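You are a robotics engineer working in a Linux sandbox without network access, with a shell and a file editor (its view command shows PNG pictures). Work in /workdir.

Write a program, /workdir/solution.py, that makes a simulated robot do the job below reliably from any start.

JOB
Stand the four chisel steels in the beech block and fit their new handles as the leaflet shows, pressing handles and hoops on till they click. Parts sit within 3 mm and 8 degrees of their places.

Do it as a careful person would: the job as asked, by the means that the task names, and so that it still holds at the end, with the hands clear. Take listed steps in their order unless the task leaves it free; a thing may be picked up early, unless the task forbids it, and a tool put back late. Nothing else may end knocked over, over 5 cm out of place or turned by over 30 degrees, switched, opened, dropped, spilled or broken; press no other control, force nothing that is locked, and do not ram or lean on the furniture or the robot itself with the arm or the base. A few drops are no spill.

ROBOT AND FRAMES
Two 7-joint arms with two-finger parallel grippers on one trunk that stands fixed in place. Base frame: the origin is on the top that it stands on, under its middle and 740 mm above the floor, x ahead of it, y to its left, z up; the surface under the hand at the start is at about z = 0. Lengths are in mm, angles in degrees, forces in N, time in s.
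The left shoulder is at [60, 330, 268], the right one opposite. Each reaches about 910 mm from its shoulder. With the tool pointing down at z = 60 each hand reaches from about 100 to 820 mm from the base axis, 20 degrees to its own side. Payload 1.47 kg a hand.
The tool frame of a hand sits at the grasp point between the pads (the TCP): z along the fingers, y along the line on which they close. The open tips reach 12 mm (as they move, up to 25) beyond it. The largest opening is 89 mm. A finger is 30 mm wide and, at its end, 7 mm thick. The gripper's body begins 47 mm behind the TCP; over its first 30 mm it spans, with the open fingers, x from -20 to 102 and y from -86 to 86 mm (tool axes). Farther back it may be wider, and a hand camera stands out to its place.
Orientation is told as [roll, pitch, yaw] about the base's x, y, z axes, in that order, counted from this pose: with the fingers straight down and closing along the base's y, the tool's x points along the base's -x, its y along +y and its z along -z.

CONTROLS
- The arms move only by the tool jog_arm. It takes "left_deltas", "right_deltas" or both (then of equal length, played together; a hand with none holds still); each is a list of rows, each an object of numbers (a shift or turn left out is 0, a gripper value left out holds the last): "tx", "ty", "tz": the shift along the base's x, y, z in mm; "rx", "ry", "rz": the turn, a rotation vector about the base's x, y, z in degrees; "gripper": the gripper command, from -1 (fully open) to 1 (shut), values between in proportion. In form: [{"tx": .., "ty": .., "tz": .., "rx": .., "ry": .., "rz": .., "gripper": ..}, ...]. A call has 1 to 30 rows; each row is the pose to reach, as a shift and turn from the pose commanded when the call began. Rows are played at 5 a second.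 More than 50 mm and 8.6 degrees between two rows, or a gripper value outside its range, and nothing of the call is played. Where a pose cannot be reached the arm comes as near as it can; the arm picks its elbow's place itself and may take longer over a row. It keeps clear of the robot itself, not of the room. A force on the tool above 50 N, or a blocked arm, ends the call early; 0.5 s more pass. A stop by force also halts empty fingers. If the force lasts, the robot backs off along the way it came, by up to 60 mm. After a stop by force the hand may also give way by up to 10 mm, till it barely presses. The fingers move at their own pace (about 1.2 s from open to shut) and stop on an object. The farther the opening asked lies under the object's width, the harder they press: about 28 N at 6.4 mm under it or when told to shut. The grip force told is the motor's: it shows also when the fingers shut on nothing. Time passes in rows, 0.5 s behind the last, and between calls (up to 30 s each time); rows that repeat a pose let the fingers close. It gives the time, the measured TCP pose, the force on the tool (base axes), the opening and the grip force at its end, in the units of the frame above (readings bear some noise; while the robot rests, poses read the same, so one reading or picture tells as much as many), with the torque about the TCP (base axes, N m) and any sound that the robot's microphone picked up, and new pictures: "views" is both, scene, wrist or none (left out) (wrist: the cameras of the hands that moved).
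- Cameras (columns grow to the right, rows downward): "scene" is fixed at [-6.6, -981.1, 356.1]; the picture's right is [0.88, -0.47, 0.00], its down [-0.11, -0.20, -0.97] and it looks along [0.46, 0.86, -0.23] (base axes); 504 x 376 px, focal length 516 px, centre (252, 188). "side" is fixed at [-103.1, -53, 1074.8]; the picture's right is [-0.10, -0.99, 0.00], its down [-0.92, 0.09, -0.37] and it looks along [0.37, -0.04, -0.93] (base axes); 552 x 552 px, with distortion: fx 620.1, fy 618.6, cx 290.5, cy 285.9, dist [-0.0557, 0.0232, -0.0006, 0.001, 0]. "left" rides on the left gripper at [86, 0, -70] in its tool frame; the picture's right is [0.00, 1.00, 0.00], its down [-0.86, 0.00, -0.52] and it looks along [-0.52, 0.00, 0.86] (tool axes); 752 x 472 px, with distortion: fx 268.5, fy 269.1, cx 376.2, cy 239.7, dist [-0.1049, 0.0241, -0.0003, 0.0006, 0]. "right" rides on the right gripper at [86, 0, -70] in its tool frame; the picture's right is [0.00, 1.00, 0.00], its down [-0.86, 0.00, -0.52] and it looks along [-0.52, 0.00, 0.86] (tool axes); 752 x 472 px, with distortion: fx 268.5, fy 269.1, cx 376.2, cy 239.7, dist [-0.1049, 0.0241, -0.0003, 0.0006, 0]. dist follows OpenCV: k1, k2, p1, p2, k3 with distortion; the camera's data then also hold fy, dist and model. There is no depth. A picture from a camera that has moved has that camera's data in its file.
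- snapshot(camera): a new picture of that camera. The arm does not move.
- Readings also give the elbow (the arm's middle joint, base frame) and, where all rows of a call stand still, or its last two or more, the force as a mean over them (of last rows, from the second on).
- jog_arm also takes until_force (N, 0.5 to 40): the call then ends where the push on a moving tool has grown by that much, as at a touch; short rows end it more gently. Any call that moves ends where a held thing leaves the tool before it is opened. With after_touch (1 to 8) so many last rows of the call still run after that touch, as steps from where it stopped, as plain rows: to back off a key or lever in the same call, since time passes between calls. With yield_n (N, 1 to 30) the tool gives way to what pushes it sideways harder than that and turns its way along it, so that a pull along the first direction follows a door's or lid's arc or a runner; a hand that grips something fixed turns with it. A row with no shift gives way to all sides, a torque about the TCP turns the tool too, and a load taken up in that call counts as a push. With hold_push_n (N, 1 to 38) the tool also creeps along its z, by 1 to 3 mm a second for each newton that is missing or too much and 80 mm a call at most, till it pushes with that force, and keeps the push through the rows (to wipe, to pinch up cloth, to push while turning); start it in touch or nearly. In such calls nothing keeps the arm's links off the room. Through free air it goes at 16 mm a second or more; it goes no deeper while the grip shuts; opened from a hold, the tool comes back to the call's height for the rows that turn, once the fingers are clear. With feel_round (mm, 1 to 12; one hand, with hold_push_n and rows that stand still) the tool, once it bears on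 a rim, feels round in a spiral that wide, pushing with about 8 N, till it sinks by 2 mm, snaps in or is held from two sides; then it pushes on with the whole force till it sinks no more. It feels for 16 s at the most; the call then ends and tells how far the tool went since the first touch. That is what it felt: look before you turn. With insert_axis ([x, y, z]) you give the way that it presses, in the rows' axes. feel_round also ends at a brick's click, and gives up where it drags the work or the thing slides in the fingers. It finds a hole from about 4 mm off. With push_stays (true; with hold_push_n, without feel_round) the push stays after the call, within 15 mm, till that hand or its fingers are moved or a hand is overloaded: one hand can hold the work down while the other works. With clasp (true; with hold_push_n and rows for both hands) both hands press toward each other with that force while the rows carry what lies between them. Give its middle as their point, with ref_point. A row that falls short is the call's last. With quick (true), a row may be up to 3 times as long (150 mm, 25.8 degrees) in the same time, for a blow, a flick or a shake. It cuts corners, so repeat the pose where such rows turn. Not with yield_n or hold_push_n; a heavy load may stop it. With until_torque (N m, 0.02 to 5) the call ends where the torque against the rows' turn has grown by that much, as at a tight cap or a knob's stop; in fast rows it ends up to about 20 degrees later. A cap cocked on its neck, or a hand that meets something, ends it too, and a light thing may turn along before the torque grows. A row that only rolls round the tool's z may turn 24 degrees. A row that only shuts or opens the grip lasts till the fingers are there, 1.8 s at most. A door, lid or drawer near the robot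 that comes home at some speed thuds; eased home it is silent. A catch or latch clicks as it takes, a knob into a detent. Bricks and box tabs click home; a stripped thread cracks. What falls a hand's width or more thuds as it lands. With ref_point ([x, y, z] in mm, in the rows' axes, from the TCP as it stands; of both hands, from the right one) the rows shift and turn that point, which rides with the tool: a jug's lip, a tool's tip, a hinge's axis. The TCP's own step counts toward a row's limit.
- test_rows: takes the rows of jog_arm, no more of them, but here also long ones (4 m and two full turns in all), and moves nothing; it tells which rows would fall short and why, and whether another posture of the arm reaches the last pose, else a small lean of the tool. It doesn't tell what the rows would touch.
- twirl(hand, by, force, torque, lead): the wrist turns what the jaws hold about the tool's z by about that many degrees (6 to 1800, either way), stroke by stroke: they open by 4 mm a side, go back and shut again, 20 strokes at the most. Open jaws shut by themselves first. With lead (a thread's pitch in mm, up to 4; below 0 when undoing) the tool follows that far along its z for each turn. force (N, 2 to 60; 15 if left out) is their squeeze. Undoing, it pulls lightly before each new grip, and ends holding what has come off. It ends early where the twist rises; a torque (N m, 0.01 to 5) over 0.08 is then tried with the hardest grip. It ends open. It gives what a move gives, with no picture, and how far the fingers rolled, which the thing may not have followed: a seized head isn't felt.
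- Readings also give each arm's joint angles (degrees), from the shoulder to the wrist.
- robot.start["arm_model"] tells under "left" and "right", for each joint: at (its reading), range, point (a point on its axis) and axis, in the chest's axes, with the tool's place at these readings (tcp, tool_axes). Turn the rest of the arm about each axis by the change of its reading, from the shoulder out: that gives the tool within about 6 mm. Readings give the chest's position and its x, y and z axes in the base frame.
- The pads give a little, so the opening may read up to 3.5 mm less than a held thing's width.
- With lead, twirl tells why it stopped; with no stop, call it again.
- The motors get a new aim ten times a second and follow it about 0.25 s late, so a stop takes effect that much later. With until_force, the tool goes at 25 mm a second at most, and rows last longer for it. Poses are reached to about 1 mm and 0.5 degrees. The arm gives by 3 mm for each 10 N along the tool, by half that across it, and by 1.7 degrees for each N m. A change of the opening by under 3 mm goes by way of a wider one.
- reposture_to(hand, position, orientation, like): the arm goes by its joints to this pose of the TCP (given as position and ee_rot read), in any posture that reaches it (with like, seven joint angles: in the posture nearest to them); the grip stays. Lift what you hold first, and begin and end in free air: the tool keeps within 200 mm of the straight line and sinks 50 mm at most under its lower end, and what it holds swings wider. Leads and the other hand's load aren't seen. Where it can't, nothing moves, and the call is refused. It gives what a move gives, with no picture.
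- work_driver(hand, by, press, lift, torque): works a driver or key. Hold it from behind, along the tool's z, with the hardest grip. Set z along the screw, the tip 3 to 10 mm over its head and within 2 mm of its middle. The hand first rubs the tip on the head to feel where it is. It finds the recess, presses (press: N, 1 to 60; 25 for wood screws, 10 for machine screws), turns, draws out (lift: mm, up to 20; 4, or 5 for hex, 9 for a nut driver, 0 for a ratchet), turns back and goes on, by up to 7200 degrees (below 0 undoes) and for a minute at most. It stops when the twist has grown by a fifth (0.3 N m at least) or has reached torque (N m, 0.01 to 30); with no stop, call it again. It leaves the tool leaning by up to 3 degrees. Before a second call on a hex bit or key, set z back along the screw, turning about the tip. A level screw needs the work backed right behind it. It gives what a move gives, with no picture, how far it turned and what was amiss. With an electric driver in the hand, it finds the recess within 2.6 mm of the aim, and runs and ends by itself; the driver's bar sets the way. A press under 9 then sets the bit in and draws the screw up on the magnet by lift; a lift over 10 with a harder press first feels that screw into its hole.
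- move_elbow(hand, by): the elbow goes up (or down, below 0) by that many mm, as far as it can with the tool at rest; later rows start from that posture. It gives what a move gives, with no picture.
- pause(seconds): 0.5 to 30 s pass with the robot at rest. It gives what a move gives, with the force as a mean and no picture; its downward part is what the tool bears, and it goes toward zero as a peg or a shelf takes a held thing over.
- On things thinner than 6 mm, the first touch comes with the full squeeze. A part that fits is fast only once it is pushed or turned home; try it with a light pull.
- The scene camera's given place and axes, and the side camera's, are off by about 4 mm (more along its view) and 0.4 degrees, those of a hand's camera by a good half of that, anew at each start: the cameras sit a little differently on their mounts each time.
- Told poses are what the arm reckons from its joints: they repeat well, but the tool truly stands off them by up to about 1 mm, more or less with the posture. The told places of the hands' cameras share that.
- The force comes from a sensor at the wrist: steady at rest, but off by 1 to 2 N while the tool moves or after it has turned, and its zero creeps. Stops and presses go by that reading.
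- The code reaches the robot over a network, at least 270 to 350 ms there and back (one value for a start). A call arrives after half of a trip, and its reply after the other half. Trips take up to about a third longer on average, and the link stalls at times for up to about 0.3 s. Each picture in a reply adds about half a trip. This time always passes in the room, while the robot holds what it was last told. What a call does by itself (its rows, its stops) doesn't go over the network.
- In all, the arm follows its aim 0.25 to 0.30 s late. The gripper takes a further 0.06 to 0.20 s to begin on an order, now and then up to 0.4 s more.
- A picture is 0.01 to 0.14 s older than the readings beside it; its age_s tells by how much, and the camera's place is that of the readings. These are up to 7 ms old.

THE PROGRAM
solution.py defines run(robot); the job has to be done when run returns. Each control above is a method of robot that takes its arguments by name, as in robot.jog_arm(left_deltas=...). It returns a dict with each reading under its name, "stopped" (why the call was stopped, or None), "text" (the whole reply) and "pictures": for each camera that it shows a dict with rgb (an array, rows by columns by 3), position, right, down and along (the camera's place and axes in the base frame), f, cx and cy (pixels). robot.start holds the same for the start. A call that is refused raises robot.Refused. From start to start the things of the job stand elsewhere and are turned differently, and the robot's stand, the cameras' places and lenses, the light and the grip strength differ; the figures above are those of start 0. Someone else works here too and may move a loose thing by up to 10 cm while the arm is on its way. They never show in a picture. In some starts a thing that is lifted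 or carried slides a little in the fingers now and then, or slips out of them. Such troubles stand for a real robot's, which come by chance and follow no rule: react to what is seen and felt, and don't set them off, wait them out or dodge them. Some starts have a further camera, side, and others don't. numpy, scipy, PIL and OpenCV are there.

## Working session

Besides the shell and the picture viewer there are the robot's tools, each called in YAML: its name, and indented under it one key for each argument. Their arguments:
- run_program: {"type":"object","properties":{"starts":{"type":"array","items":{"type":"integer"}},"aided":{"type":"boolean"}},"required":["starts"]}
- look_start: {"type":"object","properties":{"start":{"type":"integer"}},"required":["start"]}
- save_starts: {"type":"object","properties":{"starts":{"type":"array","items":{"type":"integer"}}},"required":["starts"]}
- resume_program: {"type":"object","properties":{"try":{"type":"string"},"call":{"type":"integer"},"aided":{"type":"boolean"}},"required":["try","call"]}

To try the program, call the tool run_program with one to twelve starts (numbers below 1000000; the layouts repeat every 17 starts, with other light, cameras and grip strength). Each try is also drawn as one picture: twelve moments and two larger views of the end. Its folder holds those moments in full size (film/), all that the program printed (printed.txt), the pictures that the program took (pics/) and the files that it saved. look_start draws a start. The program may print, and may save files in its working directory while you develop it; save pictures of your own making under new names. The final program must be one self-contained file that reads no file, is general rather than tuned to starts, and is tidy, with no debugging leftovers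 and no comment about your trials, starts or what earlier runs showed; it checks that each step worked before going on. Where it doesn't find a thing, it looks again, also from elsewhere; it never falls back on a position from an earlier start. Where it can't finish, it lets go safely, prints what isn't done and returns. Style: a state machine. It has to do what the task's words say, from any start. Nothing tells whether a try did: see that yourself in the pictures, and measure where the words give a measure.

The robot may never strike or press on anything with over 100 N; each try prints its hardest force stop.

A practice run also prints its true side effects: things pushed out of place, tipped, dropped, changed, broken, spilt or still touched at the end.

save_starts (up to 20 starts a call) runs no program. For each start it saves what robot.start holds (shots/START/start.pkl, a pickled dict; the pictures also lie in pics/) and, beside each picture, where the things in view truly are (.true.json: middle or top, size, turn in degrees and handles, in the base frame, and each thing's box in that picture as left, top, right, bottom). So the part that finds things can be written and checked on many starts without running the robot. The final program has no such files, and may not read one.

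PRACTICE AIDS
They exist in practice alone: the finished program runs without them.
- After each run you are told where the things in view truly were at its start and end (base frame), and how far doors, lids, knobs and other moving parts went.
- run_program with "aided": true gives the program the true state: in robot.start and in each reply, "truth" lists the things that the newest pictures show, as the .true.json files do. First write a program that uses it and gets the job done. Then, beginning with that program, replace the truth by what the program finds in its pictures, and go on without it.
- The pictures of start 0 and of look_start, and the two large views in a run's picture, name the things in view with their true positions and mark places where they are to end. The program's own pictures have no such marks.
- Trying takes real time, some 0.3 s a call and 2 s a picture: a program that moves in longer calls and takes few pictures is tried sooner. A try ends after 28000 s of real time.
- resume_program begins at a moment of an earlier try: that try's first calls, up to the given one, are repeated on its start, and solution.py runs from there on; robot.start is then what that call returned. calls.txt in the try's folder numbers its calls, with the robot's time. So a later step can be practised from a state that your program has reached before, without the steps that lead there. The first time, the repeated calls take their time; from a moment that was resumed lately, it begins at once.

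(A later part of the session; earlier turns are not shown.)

```bash
cd /workdir; sed -n 1,58p src/f_bench.py; cat src/h_plan.py
```

```text
# ---------------------------------------------------------------- the bench

class Relief:
    """Height map of what stands on the bench."""

    CELL, CORNER, SIZE = 2.0, np.array([-200.0, -900.0]), (500, 900)

    def __init__(self, points, ground=None):
        self.heights = np.zeros(self.SIZE, np.float32) if ground is None else ground.heights.copy()
        np.maximum.at(self.heights, self.cells(points), points[:, 2].astype(np.float32))
        self._widened = {0: self.heights}

    def cells(self, points):
        index = np.round((points[..., :2] - self.CORNER) / self.CELL).astype(int)
        return np.clip(index[..., 0], 0, self.SIZE[0] - 1), np.clip(index[..., 1], 0, self.SIZE[1] - 1)

    def height(self, points, margin=0):
        """The greatest height within a margin round each point."""
        if margin not in self._widened:
            size = 2 * round(margin / self.CELL) + 1
            disc = cv2.getStructuringElement(cv2.MORPH_ELLIPSE, (size, size))
            self._widened[margin] = cv2.dilate(self.heights, disc if size > 3 else None)
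        return self._widened[margin][self.cells(points)]

    def overlap(self, points, margin):
        """How far each set of points reaches below the tops of things within a margin; below 0 when clear."""
        return (self.height(points, margin) - points[..., 2]).max(-1, initial=-np.inf)

    def room(self, points, height):
        """How far each point is from anything that stands taller than a height."""
        open_ground = (self.heights <= height).astype(np.uint8)
        return self.CELL * cv2.distanceTransform(open_ground, cv2.DIST_L2, 5)[self.cells(points)]

    def bears(self, part):
        """Whether a part would stay as it is: sunk into nothing, with its middle over what it touches."""
        points = part.points[::3]
        touching = points[points[:, 2] < self.height(points, 4) + 2] - part.middle
        return (np.mean(points[:, 2] < self.height(points) - 2) < 0.06
                and (touching @ circle(1, 0).T).max(0, initial=-np.inf).min() > -3)

    def hides(self, points, eye):
        sight = eye - points
        sight /= length(sight)[..., None]
        probes = points[..., None, :] + np.geomspace(4, 200, 26)[:, None] * sight[..., None, :]
        return ((self.height(probes) > probes[..., 2] + 3) & (probes[..., 2] < eye[..., None, 2])).any(-1)


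def slab(xs, ys, height):
    points = np.stack(np.meshgrid(spaced(*xs, 1.4), spaced(*ys, 1.4), [height]), -1)
    return points.reshape(-1, 3)


def post(x, y, radius, height):
    points = slab((-radius, radius), (-radius, radius), height)
    return points[length(points[:, :2]) <= radius + 0.1] + (x, y, 0)



# ---------------------------------------------------------------- planning

LOOKING_HEIGHT = 178
EASY, AWKWARD, PINCHING = 8, 22, 9  # costs: of moves, and of fingertips that come near a cloth
TIP_CLEARANCE, FELT_CLEARANCE = 2.2, 0.7  # of the fingertips over the ground: as seen, and when they feel for it
SPARE, TIGHT = 16, 9  # by how much the fingers open wider than a part, as a rule and where room is scarce
SETTLING_TILT = 28  # a ring that is let go at this tilt settles flat
SPINS = np.arange(0, 360, 15)
CAMERA = np.array([[86.0, 0.0, -70.0]])

Move = collections.namedtuple("Move", "cost part arm pick grasp width opening goal fits")


def radius_by_height(points):
    """The outline that points sweep out round the z axis, as a function of height."""
    radii = np.zeros(1000)
    np.maximum.at(radii, np.round(points[:, 2]).astype(int) + 500, length(points[:, :2]))
    radii = np.maximum(radii, np.minimum(np.roll(radii, 1), np.roll(radii, -1)))
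    return lambda heights: radii[np.round(heights).astype(int) + 500]


class Hold:
    """The ways to hold a part by one stretch of it: tool poses in its frame, before any roll about its axis."""

    def __init__(self, kind, low, high, width, is_round):
        self.width, self.is_round = width, is_round
        half, tip, step = (high - low) / 2, fingertip(width), 2.5 if kind is HANDLE else 1.25
        tilt, aside, depth = grid(SPINS, spaced(-12 - half, 12 + half, 2 * step), spaced(-half, half + 14, step)).T
        tools = shift(z=low + half) @ turn(y=tilt) @ POINTING_DOWN @ shift(aside, 0, depth - tip)
        x, _, z = np.moveaxis(placed(inverse(tools), spaced(low, high, 1)[:, None] * UP), -1, 0)
        inside = np.minimum(15 - np.abs(x), np.minimum(tip - z, z - tip + 36))
        borne = np.clip(inside / 4 + 0.5, 0, 1).mean(1) * 2 * half
        face = grid(spaced(-17, 17, 4), [width / 2], spaced(tip - 66, tip + 2, 4))

        def clear_of(points, slack):
            outline, faces = radius_by_height(points), (placed(some, face) for some in np.array_split(tools, 24))
            return np.concatenate([(length(some[..., :2]) + slack > outline(some[..., 2])).all(1) for some in faces])

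        keep = (borne > (4.5 if kind.is_ring else 7)) & clear_of(kind.points, 0.7)
        below = [other.points + (other.seat - kind.seat) * UP for other in build(3) if other.seat < kind.seat]
        self.tools, self.tilt = tools[keep], tilt[keep]
        self.suits_seat = clear_of(np.vstack(below + [0 * UP]), 0)[keep] & (not kind.is_steel or low > kind.entry)
        self.cost = (2 * min(2 * half, 20) / borne[keep].clip(0, 20) - 2
                     + 0.1 * (8 - inside[keep].clip(0, 8).mean(1)) + (aside[keep] / 40) ** 2)
        sight = origin(inverse(self.tools)) - CAMERA
        is_end_on = length(placed(self.tools, CAMERA)[:, 0, :2]) < 30
        fingers_hide_blade = kind.is_steel * is_round * (-sight[:, 0] > 0.7 * sight[:, 2])
        self.blindness = 9 * is_end_on + 25 * fingers_hide_blade  # a cost: the camera doesn't see the part's foot
        self.lever = abs(low + half - 0.45 * kind.height)
        self.corners = grid((-15, 15), (-width / 2 - 8, width / 2 + 8), [tip])
        self.jaws = np.vstack([self.corners - back * UP for back in (0, 15, 30)])

    def rolls(self, fitting):
        """The rolls about the part's axis that are tried; a blade that is to be fitted is taken squarely."""
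        most = 8 if fitting else 32
        return SPINS if self.is_round else grid((0, 180), spaced(-most, most, 8)).sum(1)


@functools.cache
def holds_of(kind):
    return [Hold(kind, *stretch) for stretch in kind.holds]


def tilt_cost(tools):
    """What it costs to hold the tool off the vertical, and to close it along a slope."""
    tilt, slope = 180 - lean(tools), np.degrees(np.arcsin(np.abs(tools[..., 2, 1]).clip(0, 1)))
    return np.where((tilt < 68) & (slope < 22), (tilt / 45) ** 4 + tilt / 25 + (slope / 12) ** 2, np.inf)


def crowding(tools, width, opening, others, everything, clearance=TIP_CLEARANCE):
    """0 where the hand has room to spare round a part, more where it is tight, infinite where it would touch."""
    pads, knuckles, body = hand_points(round(opening))
    pads = np.vstack([pads] + [hand_points(round(each))[0][::2] for each in np.arange(width, opening - 8, SPARE)])
    cost = np.zeros(len(tools))
    for points, relief, margin, above, wish in ((pads, others, 2, clearance, 6), (body, everything, 8, 7, 16),
                                                (knuckles, others, 6, 5, 12)):
        free = np.isfinite(cost)
        points = placed(tools[free], points)
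        tight = relief.overlap(points, wish) > 0
        cost[free] += np.where(relief.overlap(points, margin) < -above, tight, np.inf)
    return cost


def reach_cost(arm, tools, relief):
    """The strain of holding the tool at some poses and a hand's width over them."""
    joints, strain = arm.postures(np.concatenate([tools, raised(tools, 80)]))
    strain[relief.overlap(arm.link_points(joints), 12) > -9] = np.inf
    return strain.reshape(2, -1).max(0) + arm.reluctance(tools)


def clear_above(tools, relief, floor=0):
    """Tool poses, raised as far as it takes to keep the open hand well over the relief and over a height."""
    points = placed(tools, np.vstack([points[::3] for points in hand_points(OPEN)]))
    rise = np.maximum(relief.overlap(points, 20) + 20, floor - points[..., 2].min(-1))
    return raised(tools, np.maximum(rise, 0))


class Planner:
    """Chooses viewpoints, grasps and places to set things down.

    in_hand: the move that is under way, when only another goal is looked for.
    """

    def __init__(self, bench, arms, in_hand=None):
        self.bench, self.arms, self.in_hand = bench, arms, in_hand

    def nearest_arm(self, point):
        return min(self.arms, key=lambda arm: length(point - arm.shoulder))

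    def viewpoint(self, points, arm, earlier, face=None):
        """A tool pose from which the arm's camera shows some points well, and from another side than before.

        It is well over the bench, unless it is for a close look at a face that looks some way.
        """
        relief, middle, is_close = self.bench.hazards(), points.mean(0), face is not None
        yaw, pitch, aside = grid(SPINS[::2], (-25, -12, 0, 12, 25), (-50, 0, 40)).T
        tools = shift(*middle) @ turn(z=yaw) @ turn(y=pitch) @ POINTING_DOWN @ shift(-aside, 0, 60 * is_close - 100)
        tools = clear_above(tools, relief, LOOKING_HEIGHT * (not is_close))
        eyes = placed(tools, CAMERA)
        around = self.bench.relief([part for part in self.bench.parts if length(part.points - middle).min() < 12])
        shown = ~around.hides(points[::len(points) // 30 + 1], eyes)
        x, _, z = (placed(inverse(tools), middle[None]) - CAMERA)[:, 0].T
        distances = length(eyes[:, 0] - middle)
        sights = (eyes[:, 0] - middle) / distances[:, None]
        slant = sights @ face - 0.72 if is_close else sights[:, 2] - 0.85
        cost = (6 * (1 - shown.mean(1)) + distances / (20 if is_close else 60) + (slant / 0.13) ** 2
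                + ((np.degrees(np.arctan2(-x, z)) - 28) / 25) ** 2
                + reach_cost(arm, tools, relief) + self.spin_cost(arm, tools, arm.tool[None]))
        for view in earlier:
            likeness = sights @ (view.eye - middle) / length(view.eye - middle)
            cost += (3 if is_close else 12) * np.maximum(0, likeness - 0.7)
        if not np.isfinite(cost.min()):
            raise Setback("no viewpoint is within reach")
        return tools[cost.argmin()]

    def across_row(self, size, height, favourite):
        """An arm, and a tool pose over a slot with the fingers on either side of the row."""
        tools, relief = self.bench.slot(size, height) @ turn(z=(90, -90)) @ POINTING_DOWN, self.bench.relief()
        costs = np.array([reach_cost(arm, tools, relief) + self.spin_cost(arm, tools, arm.tool[None])
                          + (arm is not favourite) for arm in self.arms])
        arm, spin = np.unravel_index(costs.argmin(), costs.shape)
        return self.arms[arm], tools[spin]

    @staticmethod
    def spin_cost(arm, tools, before):
        return np.abs(arm.polar(tools)[:, 5] - arm.polar(before)[:, 5]) / 400

    def picks(self, part, attitude, fitting):
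        """Grasps with room where a part is, that suit the attitude in which it is to be let go.

        Close to a column the fingers may open fully, so that they come down on either side of its zone.
        Gives rows of (cost, tool pose, grasp, width, opening, how far the part has to fall in the end).
        """
        under = [other for other in self.bench.parts if other.fitted and length((other.middle - part.middle)[:2]) < 12]
        others = self.bench.relief([part] + under)
        kind, everything, rows = part.kind, Relief(part.points, others), []
        foot, clearance = placed(attitude, kind.points)[:, 2].min(), FELT_CLEARANCE if kind.is_steel else TIP_CLEARANCE
        is_by_column = length(np.abs(part.points[:, :2]) - ZONE_CENTRE).min() < ZONE_RADIUS + 20
        for hold in holds_of(kind):
            lowest = placed(attitude @ hold.tools, hold.corners)[..., 2].min(1)
            fall = np.maximum(0, foot + TIP_CLEARANCE + 0.1 - lowest)
            fall *= not fitting
            base = hold.cost + fall / 4 + tilt_cost(attitude @ hold.tools) + hold.lever * lean(part.pose) / 5000
            base += fitting * (2.5 * (not hold.is_round) + hold.blindness)
            base[(fall > 13) | ~hold.suits_seat & bool(fitting or under)] = np.inf
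            usable = np.flatnonzero(np.isfinite(base))
            spares = [SPARE, TIGHT] + [OPEN - hold.width] * bool(is_by_column)
            for roll, spare in itertools.product(hold.rolls(fitting), spares):
                rolled = turn(z=roll) @ hold.tools[usable]
                tools = part.pose @ rolled
                cost = base[usable] + tilt_cost(tools) + (spare != SPARE) * 1.2
                cost += kind.is_steel * abs(np.sin(np.radians(roll)))
                jaws = placed(tools, hold.jaws)
                cost += sum(PINCHING * (self.bench.cloths.overlap(jaws, margin) > 0) for margin in (4, 10, 16))
                cost[others.overlap(placed(tools, hold.corners), 0) > -clearance] = np.inf
                cost[intrusion(tools, hold.width + spare) > 0] = np.inf
                for tilt in np.unique(hold.tilt[usable][np.isfinite(cost)]):
                    group = np.flatnonzero(np.isfinite(cost) & (hold.tilt[usable] == tilt))
                    group = group[np.argsort(cost[group])]
                    group = np.r_[group[:3], group[3::len(group) // 14 + 1]]
                    total = cost[group] + crowding(tools[group], hold.width, hold.width + spare, others, everything,
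                                                   clearance)
                    best = group[total.argmin()]
                    grasp = rolled[best] if kind.is_steel and fitting else hold.tools[usable[best]]
                    rows.append((total.min(), tools[best], grasp, hold.width, hold.width + spare, fall[usable[best]]))
        return sorted((row for row in rows if np.isfinite(row[0])), key=lambda row: row[0])

    def ways_to_hold(self, part, attitude, fitting, favourite):
        """Rows of (cost, arm, a row of picks), the best first; of a part in the hand, only the way it is held."""
        if self.in_hand:
            _, _, arm, pick, grasp, width, opening, _, _ = self.in_hand
            lowest = placed(attitude @ grasp, hand_points(round(width))[0])[:, 2].min()
            fall = max(0, placed(attitude, part.kind.points)[:, 2].min() + TIP_CLEARANCE + 0.1 - lowest) * (not fitting)
            cost = tilt_cost(attitude @ grasp) + fall / 4
            return [(cost, arm, (cost, pick, grasp, width, opening, fall))] * bool(cost < np.inf and fall < 13)
        picks, relief = self.picks(part, attitude, fitting), self.bench.relief([part])
        costs, tools = (np.array([row[item] for row in picks]) for item in (0, 1))
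        ways = [(cost, arm, row) for arm in self.arms if picks
                for cost, row in zip(costs + reach_cost(arm, tools, relief) + (arm is not favourite)
                                     + self.spin_cost(arm, tools, arm.tool[None]), picks) if np.isfinite(cost)]
        return sorted(ways, key=lambda way: way[0])

    def best_move(self, part, goals, goal_costs, favourite, stack=None):
        """The best way to bring a part to one of some goal poses that lean alike, or None.

        stack: the parts that it is fitted onto; None where it is only set down.
        """
        if not np.isfinite(goal_costs).any():
            return None
        fits = stack is not None
        others, beside = self.bench.relief([part]), self.bench.relief([part] + (stack or []))
        ways = self.ways_to_hold(part, goals[0], fits, favourite)
        standing = placed(goals[::len(SPINS)], part.kind.points).reshape(-1, 3)
        everything, best = Relief(standing, others) if lean(goals[0]) < 8 and not self.in_hand else others, None
        for cost, arm, (_, pick, grasp, width, opening, fall) in ways[:120]:
            if best and cost + goal_costs.min() > best.cost - 0.4:
                break
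            tools = raised(goals, fall) @ grasp
            total = goal_costs + crowding(tools, width, min(opening, width + SPARE), beside, everything)
            free = np.argsort(total)[:min(48, np.isfinite(total).sum())]
            if len(free):
                total = (cost + total[free] + reach_cost(arm, tools[free], others)
                         + self.spin_cost(arm, tools[free], pick[None]))
                if total.min() < (best.cost if best else np.inf):
                    best = Move(total.min(), part, arm, pick, grasp, width, opening, goals[free[total.argmin()]], fits)
        if best and part.kind.is_steel and not self.in_hand:  # it is set down with the roll it has in the hand
            grasp = inverse(part.pose) @ best.pick
            best = best._replace(grasp=grasp, goal=best.goal @ best.grasp @ inverse(grasp))
        return best

    def fitting(self, part, size, arm):
        """The best way to fit a part to a chisel."""
        goals = self.bench.seat(size) @ turn(z=(0, 180) if part.kind.is_steel else SPINS)
        return self.best_move(part, goals, np.zeros(len(goals)), arm, self.bench.stacks[size])

    def free_spots(self, part, relief, shunned):
        """Level places on the board with room round them and away from some points, and what they cost."""
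        spots = placed(self.bench.board, grid(np.arange(-95, 156, 10), np.arange(-360, 361, 10), [BOARD_TOP]))
        near, tall = relief.room(spots, BOARD_TOP + 1), relief.room(spots, 40)
        costs = (np.maximum(0, 50 - near) / 10 + np.maximum(0, 100 - tall) / 40 + length(spots - part.middle) / 400
                 + 3 * (length(spots - part.middle) < 50))
        usable, chosen = (near > 28) & (length(spots[:, None] - shunned) > 150).all(1), []
        for index in np.argsort(costs):
            if usable[index] and len(chosen) < 14 and (length(spots[chosen] - spots[index]) > 40).all():
                chosen.append(index)
        return spots[chosen], costs[chosen]

    def parking(self, part, attitude, arm, shunned=np.zeros((0, 3))):
        """The best way to set a part down on a free spot; laid down, it must leave room for a slanting grasp."""
        relief, kind = self.bench.relief([part]), part.kind
        spots, costs = self.free_spots(part, relief, shunned)
        if not len(spots):
            return None
        attitude = attitude @ shift(z=-kind.height / 2)
        attitude = raised(attitude, -placed(attitude, kind.points)[:, 2].min())
        goals = (shift(*spots.T)[:, None] @ turn(z=SPINS) @ attitude).reshape(-1, 4, 4)
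        points, costs = placed(goals, kind.points[::23]), np.repeat(costs, len(SPINS))
        costs[(relief.overlap(points, 12) > 1) | (self.bench.floor(points) == 0).any(1)] = np.inf
        if lean(attitude) > 45:
            low, high, width, _ = kind.holds[0]
            tools = (shift(*placed(goals, (low + high) / 2 * UP[None])[:, 0, :2].T, BOARD_TOP + 34)
                     @ turn(z=heading(goals[:, :3, 2])) @ turn(y=45) @ POINTING_DOWN)
            costs += crowding(tools, width, width + SPARE, relief, relief)
            costs += np.min([reach_cost(each, tools, relief) for each in self.arms], axis=0)
        return self.best_move(part, goals, costs, arm)

    def direct(self, part, size, arm):
        """The best way to fit a part, or to set it down so that it can be fitted; its cost includes what follows."""
        kind, options = part.kind, []
        if part.upright or not kind.is_ring:
            options.append((self.fitting(part, size, arm), 0))
        if not (options and options[0][0] and options[0][0].cost < EASY):
            lying = turn(y=kind.lying)
            if kind.is_steel:
                options += [(self.parking(part, lying @ turn(z=face), arm), 9) for face in (0, 180)]
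            else:
                options.append((self.parking(part, np.eye(4), arm), 4))
                if lean(part.pose) > 60:
                    options += [(self.parking(part, side, arm), 9 + 9 * kind.is_ring)
                                for side in (lying, inverse(lying))]
                if kind.is_ring and not part.upright:
                    options += [(self.parking(part, turn(y=tilt), arm), 10) for tilt in (-SETTLING_TILT, SETTLING_TILT)]
        return cheapest(move._replace(cost=move.cost + later + 5 * part.parkings * (not move.fits))
                        for move, later in options if move)

    def next_move(self, part, size, arm):
        """The best next move toward fitting a part; that may be to put a neighbour out of the way."""
        options = [self.direct(part, size, arm)]
        if not options[0] or options[0].cost > AWKWARD:
            gaps = {other: length(part.points[::5] - other.middle).min() for other in self.bench.loose()
                    if other is not part and not other.kind.is_steel}
            for other in sorted((other for other in gaps if gaps[other] < 120), key=gaps.get)[:3]:
                self.bench.parts.remove(other)
                freed = self.direct(part, size, arm)
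                self.bench.parts.append(other)
                attitude = turn(y=other.kind.lying * (lean(other.pose) > 60))
                aside = (freed or not options[0]) and self.parking(other, attitude, arm, part.middle[None])
                if aside:
                    options.append(aside._replace(cost=aside.cost + 5 + (freed.cost if freed else 99 + gaps[other])))
        return cheapest(options)

    def another_goal(self, size, may_fit):
        """The move under way with its goal chosen anew: its seat, a free spot, or else where the part came from.

        A steel that has swung is laid down as it was taken, since it swings back then.
        """
        part, kind, arm = self.in_hand.part, self.in_hand.part.kind, self.in_hand.arm
        fitting, lying = may_fit and self.fitting(part, size, arm), turn(y=kind.lying)
        attitudes = [np.eye(4), lying, inverse(lying)]
        if kind.is_steel:
            attitudes = [lying, lying @ turn(z=180)]
            self.in_hand = self.in_hand._replace(grasp=inverse(part.pose) @ self.in_hand.pick)
        back = aligned(self.in_hand.pick @ inverse(self.in_hand.grasp), part.pose)
        return (fitting or cheapest(self.parking(part, attitude, arm) for attitude in attitudes)
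                or self.in_hand._replace(goal=back, fits=False))


def cheapest(moves):
    return min(filter(None, moves), key=lambda move: move.cost, default=None)
```

```bash
cd /workdir; cat src/e_arm.py; cat src/g_mover.py
```

```text
# ---------------------------------------------------------------- arms

class Setback(Exception):
    """A step did not go as planned."""


class OutOfReach(Setback):
    """An arm can't go where it was meant to."""


# Balls round the hand (centre in the tool's frame, radius), with the room that the robot keeps from itself.
HAND_BALLS = np.array([(0, 0, -247, 62), (0, 0, -185, 76), (0, 0, -125, 64), (0, 0, -85, 61), (75, 0, -80, 36),
                       (0, 35, -55, 37), (0, -35, -55, 37), (0, 20, -5, 30), (0, -20, -5, 30)], float)
ZONE_CENTRE, ZONE_RADIUS = np.array([75.0, 330.0]), 69  # of the room that it keeps round the left arm's column
OPEN = 89


def distance_to_rod(points, foot, head):
    share = np.clip((points - foot) @ (head - foot) / length(head - foot) ** 2, 0, 1)
    return length(points - foot - share[..., None] * (head - foot))


def ball(radius):
    """Points on the lower half of a sphere."""
    rings = [rotated(turn(z=spaced(0, 360, 45)[:-1]) @ turn(y=polar), UP) for polar in (90, 135)]
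    return radius * np.vstack(rings + [-UP])


@functools.cache
def hand_points(width):
    """Points (tool frame) on the pads, on the knuckles and on the body of the hand."""
    boxes = finger_boxes(width)
    pads = np.vstack([box_points(*spans, 5) for spans in boxes[:2]])
    knuckles = np.vstack([box_points(*spans, 11) for spans in boxes[2:]])
    body = np.vstack([box_points((-21, 38), (-58, 58), (-77, -47), 15),
                      box_points((-38, 40), (-55, 55), (-150, -77), 16),
                      box_points((-55, -38), (-17, 17), (-122, -82), 14),
                      box_points((38, 104), (-24, 24), (-105, -55), 14),
                      box_points((38, 80), (-15, 15), (-150, -105), 16)])
    return np.vstack([pads, pads * (1, -1, 1)]), np.vstack([knuckles, knuckles * (1, -1, 1)]), body


def intrusion(tools, opening):
    """How far the fingers reach into the zone that the robot keeps clear round each arm's column."""
    half, tip = opening / 2, fingertip(opening)
    corners = placed(tools, grid((-15, 0, 15), (-half - 8, -half, half, half + 8), (tip - 40, tip)))
    return ZONE_RADIUS - length(np.abs(corners[..., :2]) - ZONE_CENTRE).min(-1)


class Arm:
    """One arm: its latest readings, its kinematics and how its camera truly sits."""

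    def __init__(self, name, start):
        self.name, self.side = name, 1 if name == "left" else -1
        model = start["arm_model"][name]
        chest = shift(*start["chest position"])
        chest[:3, :3] = np.transpose(start["chest axes"])
        self.pivots = placed(chest, np.array(model["point"]))
        self.axes = rotated(chest, np.array(model["axis"]))
        self.axes /= length(self.axes)[:, None]
        self.twists = np.zeros((7, 4, 4))
        self.twists[:, :3, :3] = np.cross(np.eye(3), self.axes[:, None])
        self.twists[:, :3, 3] = np.cross(self.pivots, self.axes)
        self.modelled_at = np.array(model["at"])
        self.limits = np.array(model["range"]).T + [[3], [-3]]
        self.limits[0, 3:6], self.limits[1, 4] = (42, -100, 10), 100  # keeps the elbow and the wrist from flipping
        self.shoulder = self.pivots[0]
        self.mount = np.eye(4)
        self.load = np.zeros((0, 3))
        self.shunned = []
        self.read(start)
        self.modelled_tool = self.tool
        self.column = (self.shoulder * (1, 1, 0), self.shoulder, 60)
        self.obstacles = [self.column]
        self.parked = self.tools_at(np.array([[62.0 * self.side, 500, 400, 0, 0, 110 * self.side]]))[0]
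        self.parked_joints = self.postures(self.parked[None])[0][0]

    def parked_rods(self):
        """Its column and its upper arm when it is parked, each as foot, head and radius."""
        _, (pivots,), (axes,) = self.forward(self.parked_joints[None])
        return [self.column] + [(self.shoulder + aside * axes[1], pivots[2], 62) for aside in (-72, 72)]

    def read(self, reply):
        self.tool = shift(*reply[self.name + "_position"])
        self.tool[:3, :3] = Rotation.from_euler("xyz", reply[self.name + "_ee_rot"], degrees=True).as_matrix()
        self.tool = self.tool @ POINTING_DOWN
        self.joints = np.array(reply[self.name + "_joint angles"])
        self.width = reply[self.name + "_gripper_width"]

    @property
    def is_twisted(self):
        """Whether the wrist has flipped over into a posture that the planner doesn't reckon with."""
        return self.joints[5] < 0 or abs(self.joints[4]) > 125

    def forward(self, joints):
        """Tool poses, joint pivots and joint axes for rows of joint angles."""
        angles = np.radians(joints - self.modelled_at)[..., None, None]
        links = np.eye(4) + np.sin(angles) * self.twists + (1 - np.cos(angles)) * (self.twists @ self.twists)
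        for k in range(1, 7):
            links[:, k] = links[:, k - 1] @ links[:, k]
        pivots = placed(links, self.pivots[:, None])[:, :, 0]
        return links[:, 6] @ self.modelled_tool, pivots, rotated(links, self.axes[:, None])[:, :, 0]

    def polar(self, tools, last_joint=0.0):
        """Bearing and distance from the shoulder, height, lean (2) and spin of tool poses."""
        offset = origin(tools) - self.shoulder
        bearing = heading(offset)
        local = turn(z=-bearing) @ tools @ POINTING_DOWN
        swing = np.cross(UP, local[..., :3, 2])
        swing *= (lean(local) / np.maximum(length(swing), 1e-9))[..., None]
        spin = heading((turn(-swing[..., 0], -swing[..., 1]) @ local)[..., :3, 0])
        natural = self.side * (last_joint + 180)
        return np.stack([bearing, length(offset[..., :2]), origin(tools)[..., 2],
                         swing[..., 0], swing[..., 1], natural + wrapped(spin - natural)], -1)

    def tools_at(self, polar):
        bearing, distance, height, swing_x, swing_y, spin = polar.T
        return (shift(*self.shoulder[:2]) @ turn(z=bearing) @ shift(distance, 0, height)
                @ turn(swing_x, swing_y) @ turn(z=spin) @ POINTING_DOWN)

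    def postures(self, tools, last_joint=0.0):
        """Joint angles for tool poses, and their strain: 0 when easy, infinite when out of reach."""
        polar = self.polar(tools, last_joint)
        joints = np.tile([0.0, -20, 0, 120, 0, 70, 0], (len(tools), 1))
        joints[:, 0], joints[:, 6] = -self.side * polar[:, 0], self.side * polar[:, 5] - 180
        mobility = np.array([1, 1, 0.3, 1, 1, 1, 1])
        free = np.ones(joints.shape)
        for _ in range(22):
            reached, pivots, axes = self.forward(joints)
            error = np.c_[(origin(tools) - origin(reached)) / 300,
                          np.radians(rotation_vector(tools @ inverse(reached)))]
            jacobian = np.concatenate([np.cross(axes, origin(reached)[:, None] - pivots) / 300, axes], 2)
            weighted = jacobian * (mobility * free)[..., None]
            pull = np.linalg.solve(np.swapaxes(jacobian, 1, 2) @ weighted + 2e-3 * np.eye(6), error[..., None])
            step = np.degrees(weighted @ pull)[..., 0]
            wanted = joints + step / np.maximum(1, np.abs(step).max(1, keepdims=True) / 25)
            joints = np.clip(wanted, *self.limits)
            free = np.where(wanted == joints, 1, 0.01)
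        margin = np.minimum(joints - self.limits[0], self.limits[1] - joints)
        strain = (np.maximum(0, 1 - margin / 22) ** 2).sum(1) * 3 + (joints[:, 2] / 70) ** 2
        room = self.room(tools, pivots[:, 5], axes[:, 5])
        strain += 9 * np.maximum(0, 1 - room / 28) ** 2
        return joints, np.where((length(error) < 0.01) & (room > 0), strain, np.inf)

    def room(self, tools, wrists, wrist_axes):
        """How far the hand and the wrist keep from the arm's own column and from the other, parked arm."""
        centres = np.concatenate([placed(tools, HAND_BALLS[:, :3]),
                                  wrists[:, None] + wrist_axes[:, None] * [[-30], [30]]], 1)
        radii = np.r_[HAND_BALLS[:, 3], 58, 58]
        return np.min([distance_to_rod(centres, foot, head) - radii - radius
                       for foot, head, radius in self.obstacles], axis=(0, 2))

    def reluctance(self, tools):
        """A cost for tool poses that are like some which have led to trouble."""
        cost = np.zeros(len(tools))
        for pose in self.shunned:
            near = length((origin(tools) - origin(pose))[:, :2]) < 45
            cost += 14 * near * np.maximum(0, 1 - length(rotation_vector(tools @ inverse(pose))) / 50)
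        return cost

    def link_points(self, joints):
        """Points under the forearm and the wrist."""
        tools, pivots, axes = self.forward(joints)
        elbow, wrist, back = pivots[:, 3], pivots[:, 5], -tools[:, :3, 2]
        centres = [elbow + t * (wrist - elbow) for t in (0.25, 0.45, 0.65, 0.85)]
        centres += [wrist + 30 * axes[:, 5], wrist - 30 * axes[:, 5]]
        centres += [origin(tools) + distance * back for distance in (185, 247)]
        return (np.stack(centres, 1)[:, :, None] + ball(52)).reshape(len(joints), -1, 3)


# ---------------------------------------------------------------- moving

CARRYING_HEIGHT, TRAVEL_HEIGHT, TRAVEL_MARGIN = 150, 205, 18


def upper_hull(heights):
    """The lowest concave curve that passes over evenly spaced heights."""
    heights = heights.copy()
    for first in range(len(heights) - 2):
        slope = ((heights[first + 1:] - heights[first]) / np.arange(1, len(heights) - first)).max()
        heights[first + 1] = heights[first] + slope
    return heights


def between(first, second, step=45.0, angle=8.0):
    """Poses along the straight way from one pose (left out) to another."""
    offset, vector = origin(second) - origin(first), rotation_vector(second @ inverse(first))
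    count = max(1, int(np.ceil(max(length(offset) / step, length(vector) / angle))))
    share = np.arange(1, count + 1)[:, None] / count
    return shift(*(share * offset + origin(first)).T) @ turn(*(share * vector).T) @ shift(*-origin(first)) @ first


class Mover:
    """Drives the robot and keeps the arms' readings up to date."""

    def __init__(self, robot):
        self.robot = robot
        self.arms = [Arm(name, robot.start) for name in ("left", "right")]
        for arm, other in itertools.permutations(self.arms):
            arm.obstacles += other.parked_rods()
        self.clicks = 0

    def call(self, control, **arguments):
        try:
            reply = getattr(self.robot, control)(**arguments)
        except self.robot.Refused as refusal:
            raise Setback(f"{control} was refused: {refusal}") from refusal
        for arm in self.arms:
            arm.read(reply)
        self.clicks += "snap" in reply["text"]
        return reply

    @staticmethod
    def rows(start, poses, opening=None):
        turns = rotation_vector(poses @ inverse(start))
        for before, vector in zip(turns, turns[1:]):
            if length(vector - before) > 180:
                vector *= 1 - 360 / max(length(vector), 1e-9)
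        steps = np.c_[origin(poses) - origin(start), turns]
        grip = {} if opening is None else {"gripper": float(np.clip(1 - opening / 44.5, -1, 1))}
        return [dict(zip(("tx", "ty", "tz", "rx", "ry", "rz"), step), **grip) for step in steps.tolist()]

    def jog(self, arm, poses, opening=None, **options):
        """One call along a few poses; gives the reply, also where it ended early."""
        return self.call("jog_arm", **{arm.name + "_deltas": self.rows(arm.tool, poses, opening)}, **options)

    def rehearse(self, arm, poses):
        """Make sure, without moving, that an arm can follow some poses; else the last one is shunned."""
        some = poses[np.unique(np.linspace(len(poses) - 1, 0, 30).astype(int))]
        try:
            verdict = self.robot.test_rows(**{arm.name + "_deltas": self.rows(arm.tool, some)})["text"]
        except self.robot.Refused as refusal:
            verdict = f"it would fall short: {refusal}"
        if "fall short" in verdict:
            arm.shunned.append(poses[-1])
            raise OutOfReach(f"the {arm.name} arm can't get there")

    def follow(self, arm, poses, opening=None, look=False):
        """Go through free air along any number of poses; with look, gives a view from the last."""
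        poses = np.concatenate([poses, poses[[-1, -1]]])
        for first in range(0, len(poses), 30):
            batch = poses[first:first + 30]
            reply = self.jog(arm, batch, opening, views="wrist" if look and first + 30 >= len(poses) else "none")
            if reply["stopped"]:
                raise Setback(f"the {arm.name} arm was stopped: {reply['stopped']}")
            miss = inverse(batch[-1]) @ arm.tool
            if "out of reach" in reply["text"] and (length(origin(miss)) > 4 or length(rotation_vector(miss)) > 2):
                arm.shunned.append(poses[-1])
                raise OutOfReach(f"the {arm.name} arm fell short of its goal")
        return View(reply["pictures"][arm.name], arm) if look else None

    def slide(self, arm, goal, opening=None, look=False, step=30.0):
        return self.follow(arm, between(arm.tool, goal, step), opening, look)

    def lift(self, arm, height, step):
        """Go up; slant away from a column that is near, and toward mid-reach where the arm is folded or stretched."""
        away = origin(arm.tool)[:2] - np.copysign(ZONE_CENTRE, origin(arm.tool)[:2])
        away *= max(0, intrusion(arm.tool, arm.width)) / length(away)
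        polar = arm.polar((shift(*away, height) @ arm.tool)[None], arm.joints[6])
        try:
            self.slide(arm, arm.tools_at(polar)[0], step=step)
        except OutOfReach:
            polar[0, 1] += np.clip(400 - polar[0, 1], -height / 2, height / 2)
            self.slide(arm, arm.tools_at(polar)[0], step=step)

    def grip(self, arm, opening):
        reply = self.jog(arm, np.array([arm.tool] * 3), opening, views="none")
        if reply["stopped"]:
            raise Setback(f"the {arm.name} fingers were stopped: {reply['stopped']}")

    def press(self, arm, goal, force):
        """Go slowly to a pose, or until the push has grown by a force; gives the way that is left."""
        poses = between(arm.tool, goal, max(2.5, length(origin(goal) - origin(arm.tool)) / 27))
        self.jog(arm, np.concatenate([poses, poses[-1:]]), until_force=force, views="none")
        return length(origin(goal) - origin(arm.tool))

    def route(self, arm, goal, relief):
        """Poses that lead up, over what is in the way (even if the load should swing down), and down to the goal."""
        start, end = arm.polar(arm.tool[None], arm.joints[6])[0], arm.polar(goal[None])[0]
        share = np.linspace(0, 1, 41)
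        hand = np.vstack([points[::3] for points in hand_points(OPEN)] + [arm.load[::9]])
        dangling = -length(arm.load).max(initial=0) * UP
        far = length(origin(goal) - origin(arm.tool)) > 150
        lowest = far * (CARRYING_HEIGHT if len(arm.load) else TRAVEL_HEIGHT)
        for bulge in (0, 40, -40, 90, -90, 160):
            polar = start + share[:, None] * (end - start)
            polar[:, 1] += bulge * np.sin(np.pi * share)
            tools = arm.tools_at(polar)
            points = np.concatenate([placed(tools, hand), origin(tools)[:, None] + dangling], 1)
            needed = polar[:, 2] + relief.overlap(points, TRAVEL_MARGIN) + 14
            polar[:, 2] = upper_hull(np.maximum(polar[:, 2], np.maximum(needed, lowest)))
            tools = arm.tools_at(polar)
            joints, strain = arm.postures(tools[4:-4:2], arm.joints[6] * (1 - share[4:-4:2]))
            if np.isfinite(strain).all() and (relief.overlap(arm.link_points(joints), 12) < -9).all():
                steps = np.maximum(length(np.diff(origin(tools), axis=0)) / 44,
                                   length(rotation_vector(tools[1:] @ inverse(tools[:-1]))) / 7.5)
                spent = np.r_[0, np.cumsum(steps + 1e-6)]
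                stops = spaced(0, spent[-1], 1)[1:]
                across = arm.tools_at(np.stack([np.interp(stops, spent, column) for column in polar.T], 1))
                up = [between(arm.tool, tools[0]), tools[:1]] if polar[0, 2] > start[2] + 1 else []
                down = [tools[-1:], between(tools[-1], goal, 30)] if polar[-1, 2] > end[2] + 1 else []
                return np.concatenate(up + [across] + down)
        arm.shunned.append(goal)
        raise OutOfReach(f"no way found for the {arm.name} arm")

    def travel(self, arm, goal, relief, opening=None, look=False):
        """Bring one arm to a pose, with the other one out of the way."""
        for other in self.arms:
            if other is not arm or arm.is_twisted:
                self.park(other, relief)
        way = self.route(arm, goal, relief)
        self.rehearse(arm, way)
        view = self.follow(arm, way, opening, look)
        if arm.is_twisted:
            arm.shunned.append(goal)
            raise OutOfReach(f"the {arm.name} wrist has flipped over")
        self.lift_elbow(arm)
        return view

    def lift_elbow(self, arm):
        """Bring a sagging elbow up to where the planner reckons with it."""
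        planned, strain = arm.postures(arm.tool[None], arm.joints[6])
        elbows = arm.forward(np.array([planned[0], arm.joints]))[1][:, 3, 2]
        if np.isfinite(strain[0]) and elbows[0] - elbows[1] > 12:
            self.call("move_elbow", hand=arm.name, by=float(elbows[0] - elbows[1]))

    def park(self, arm, relief):
        """Bring an arm to its side, in the posture that leaves the other one most room."""
        way = origin(arm.parked) - origin(arm.tool)
        if arm.is_twisted:
            self.jog(arm, between(arm.tool, raised(arm.tool, max(way[2], 0) + 40)), views="none")
        elif length(way) > 20:
            self.follow(arm, self.route(arm, arm.parked, relief))
        else:
            return
        angles = Rotation.from_matrix((arm.parked @ POINTING_DOWN)[:3, :3]).as_euler("xyz", degrees=True)
        self.call("reposture_to", hand=arm.name, position=origin(arm.parked).tolist(),
                  orientation=angles.tolist(), like=arm.parked_joints.tolist())
```

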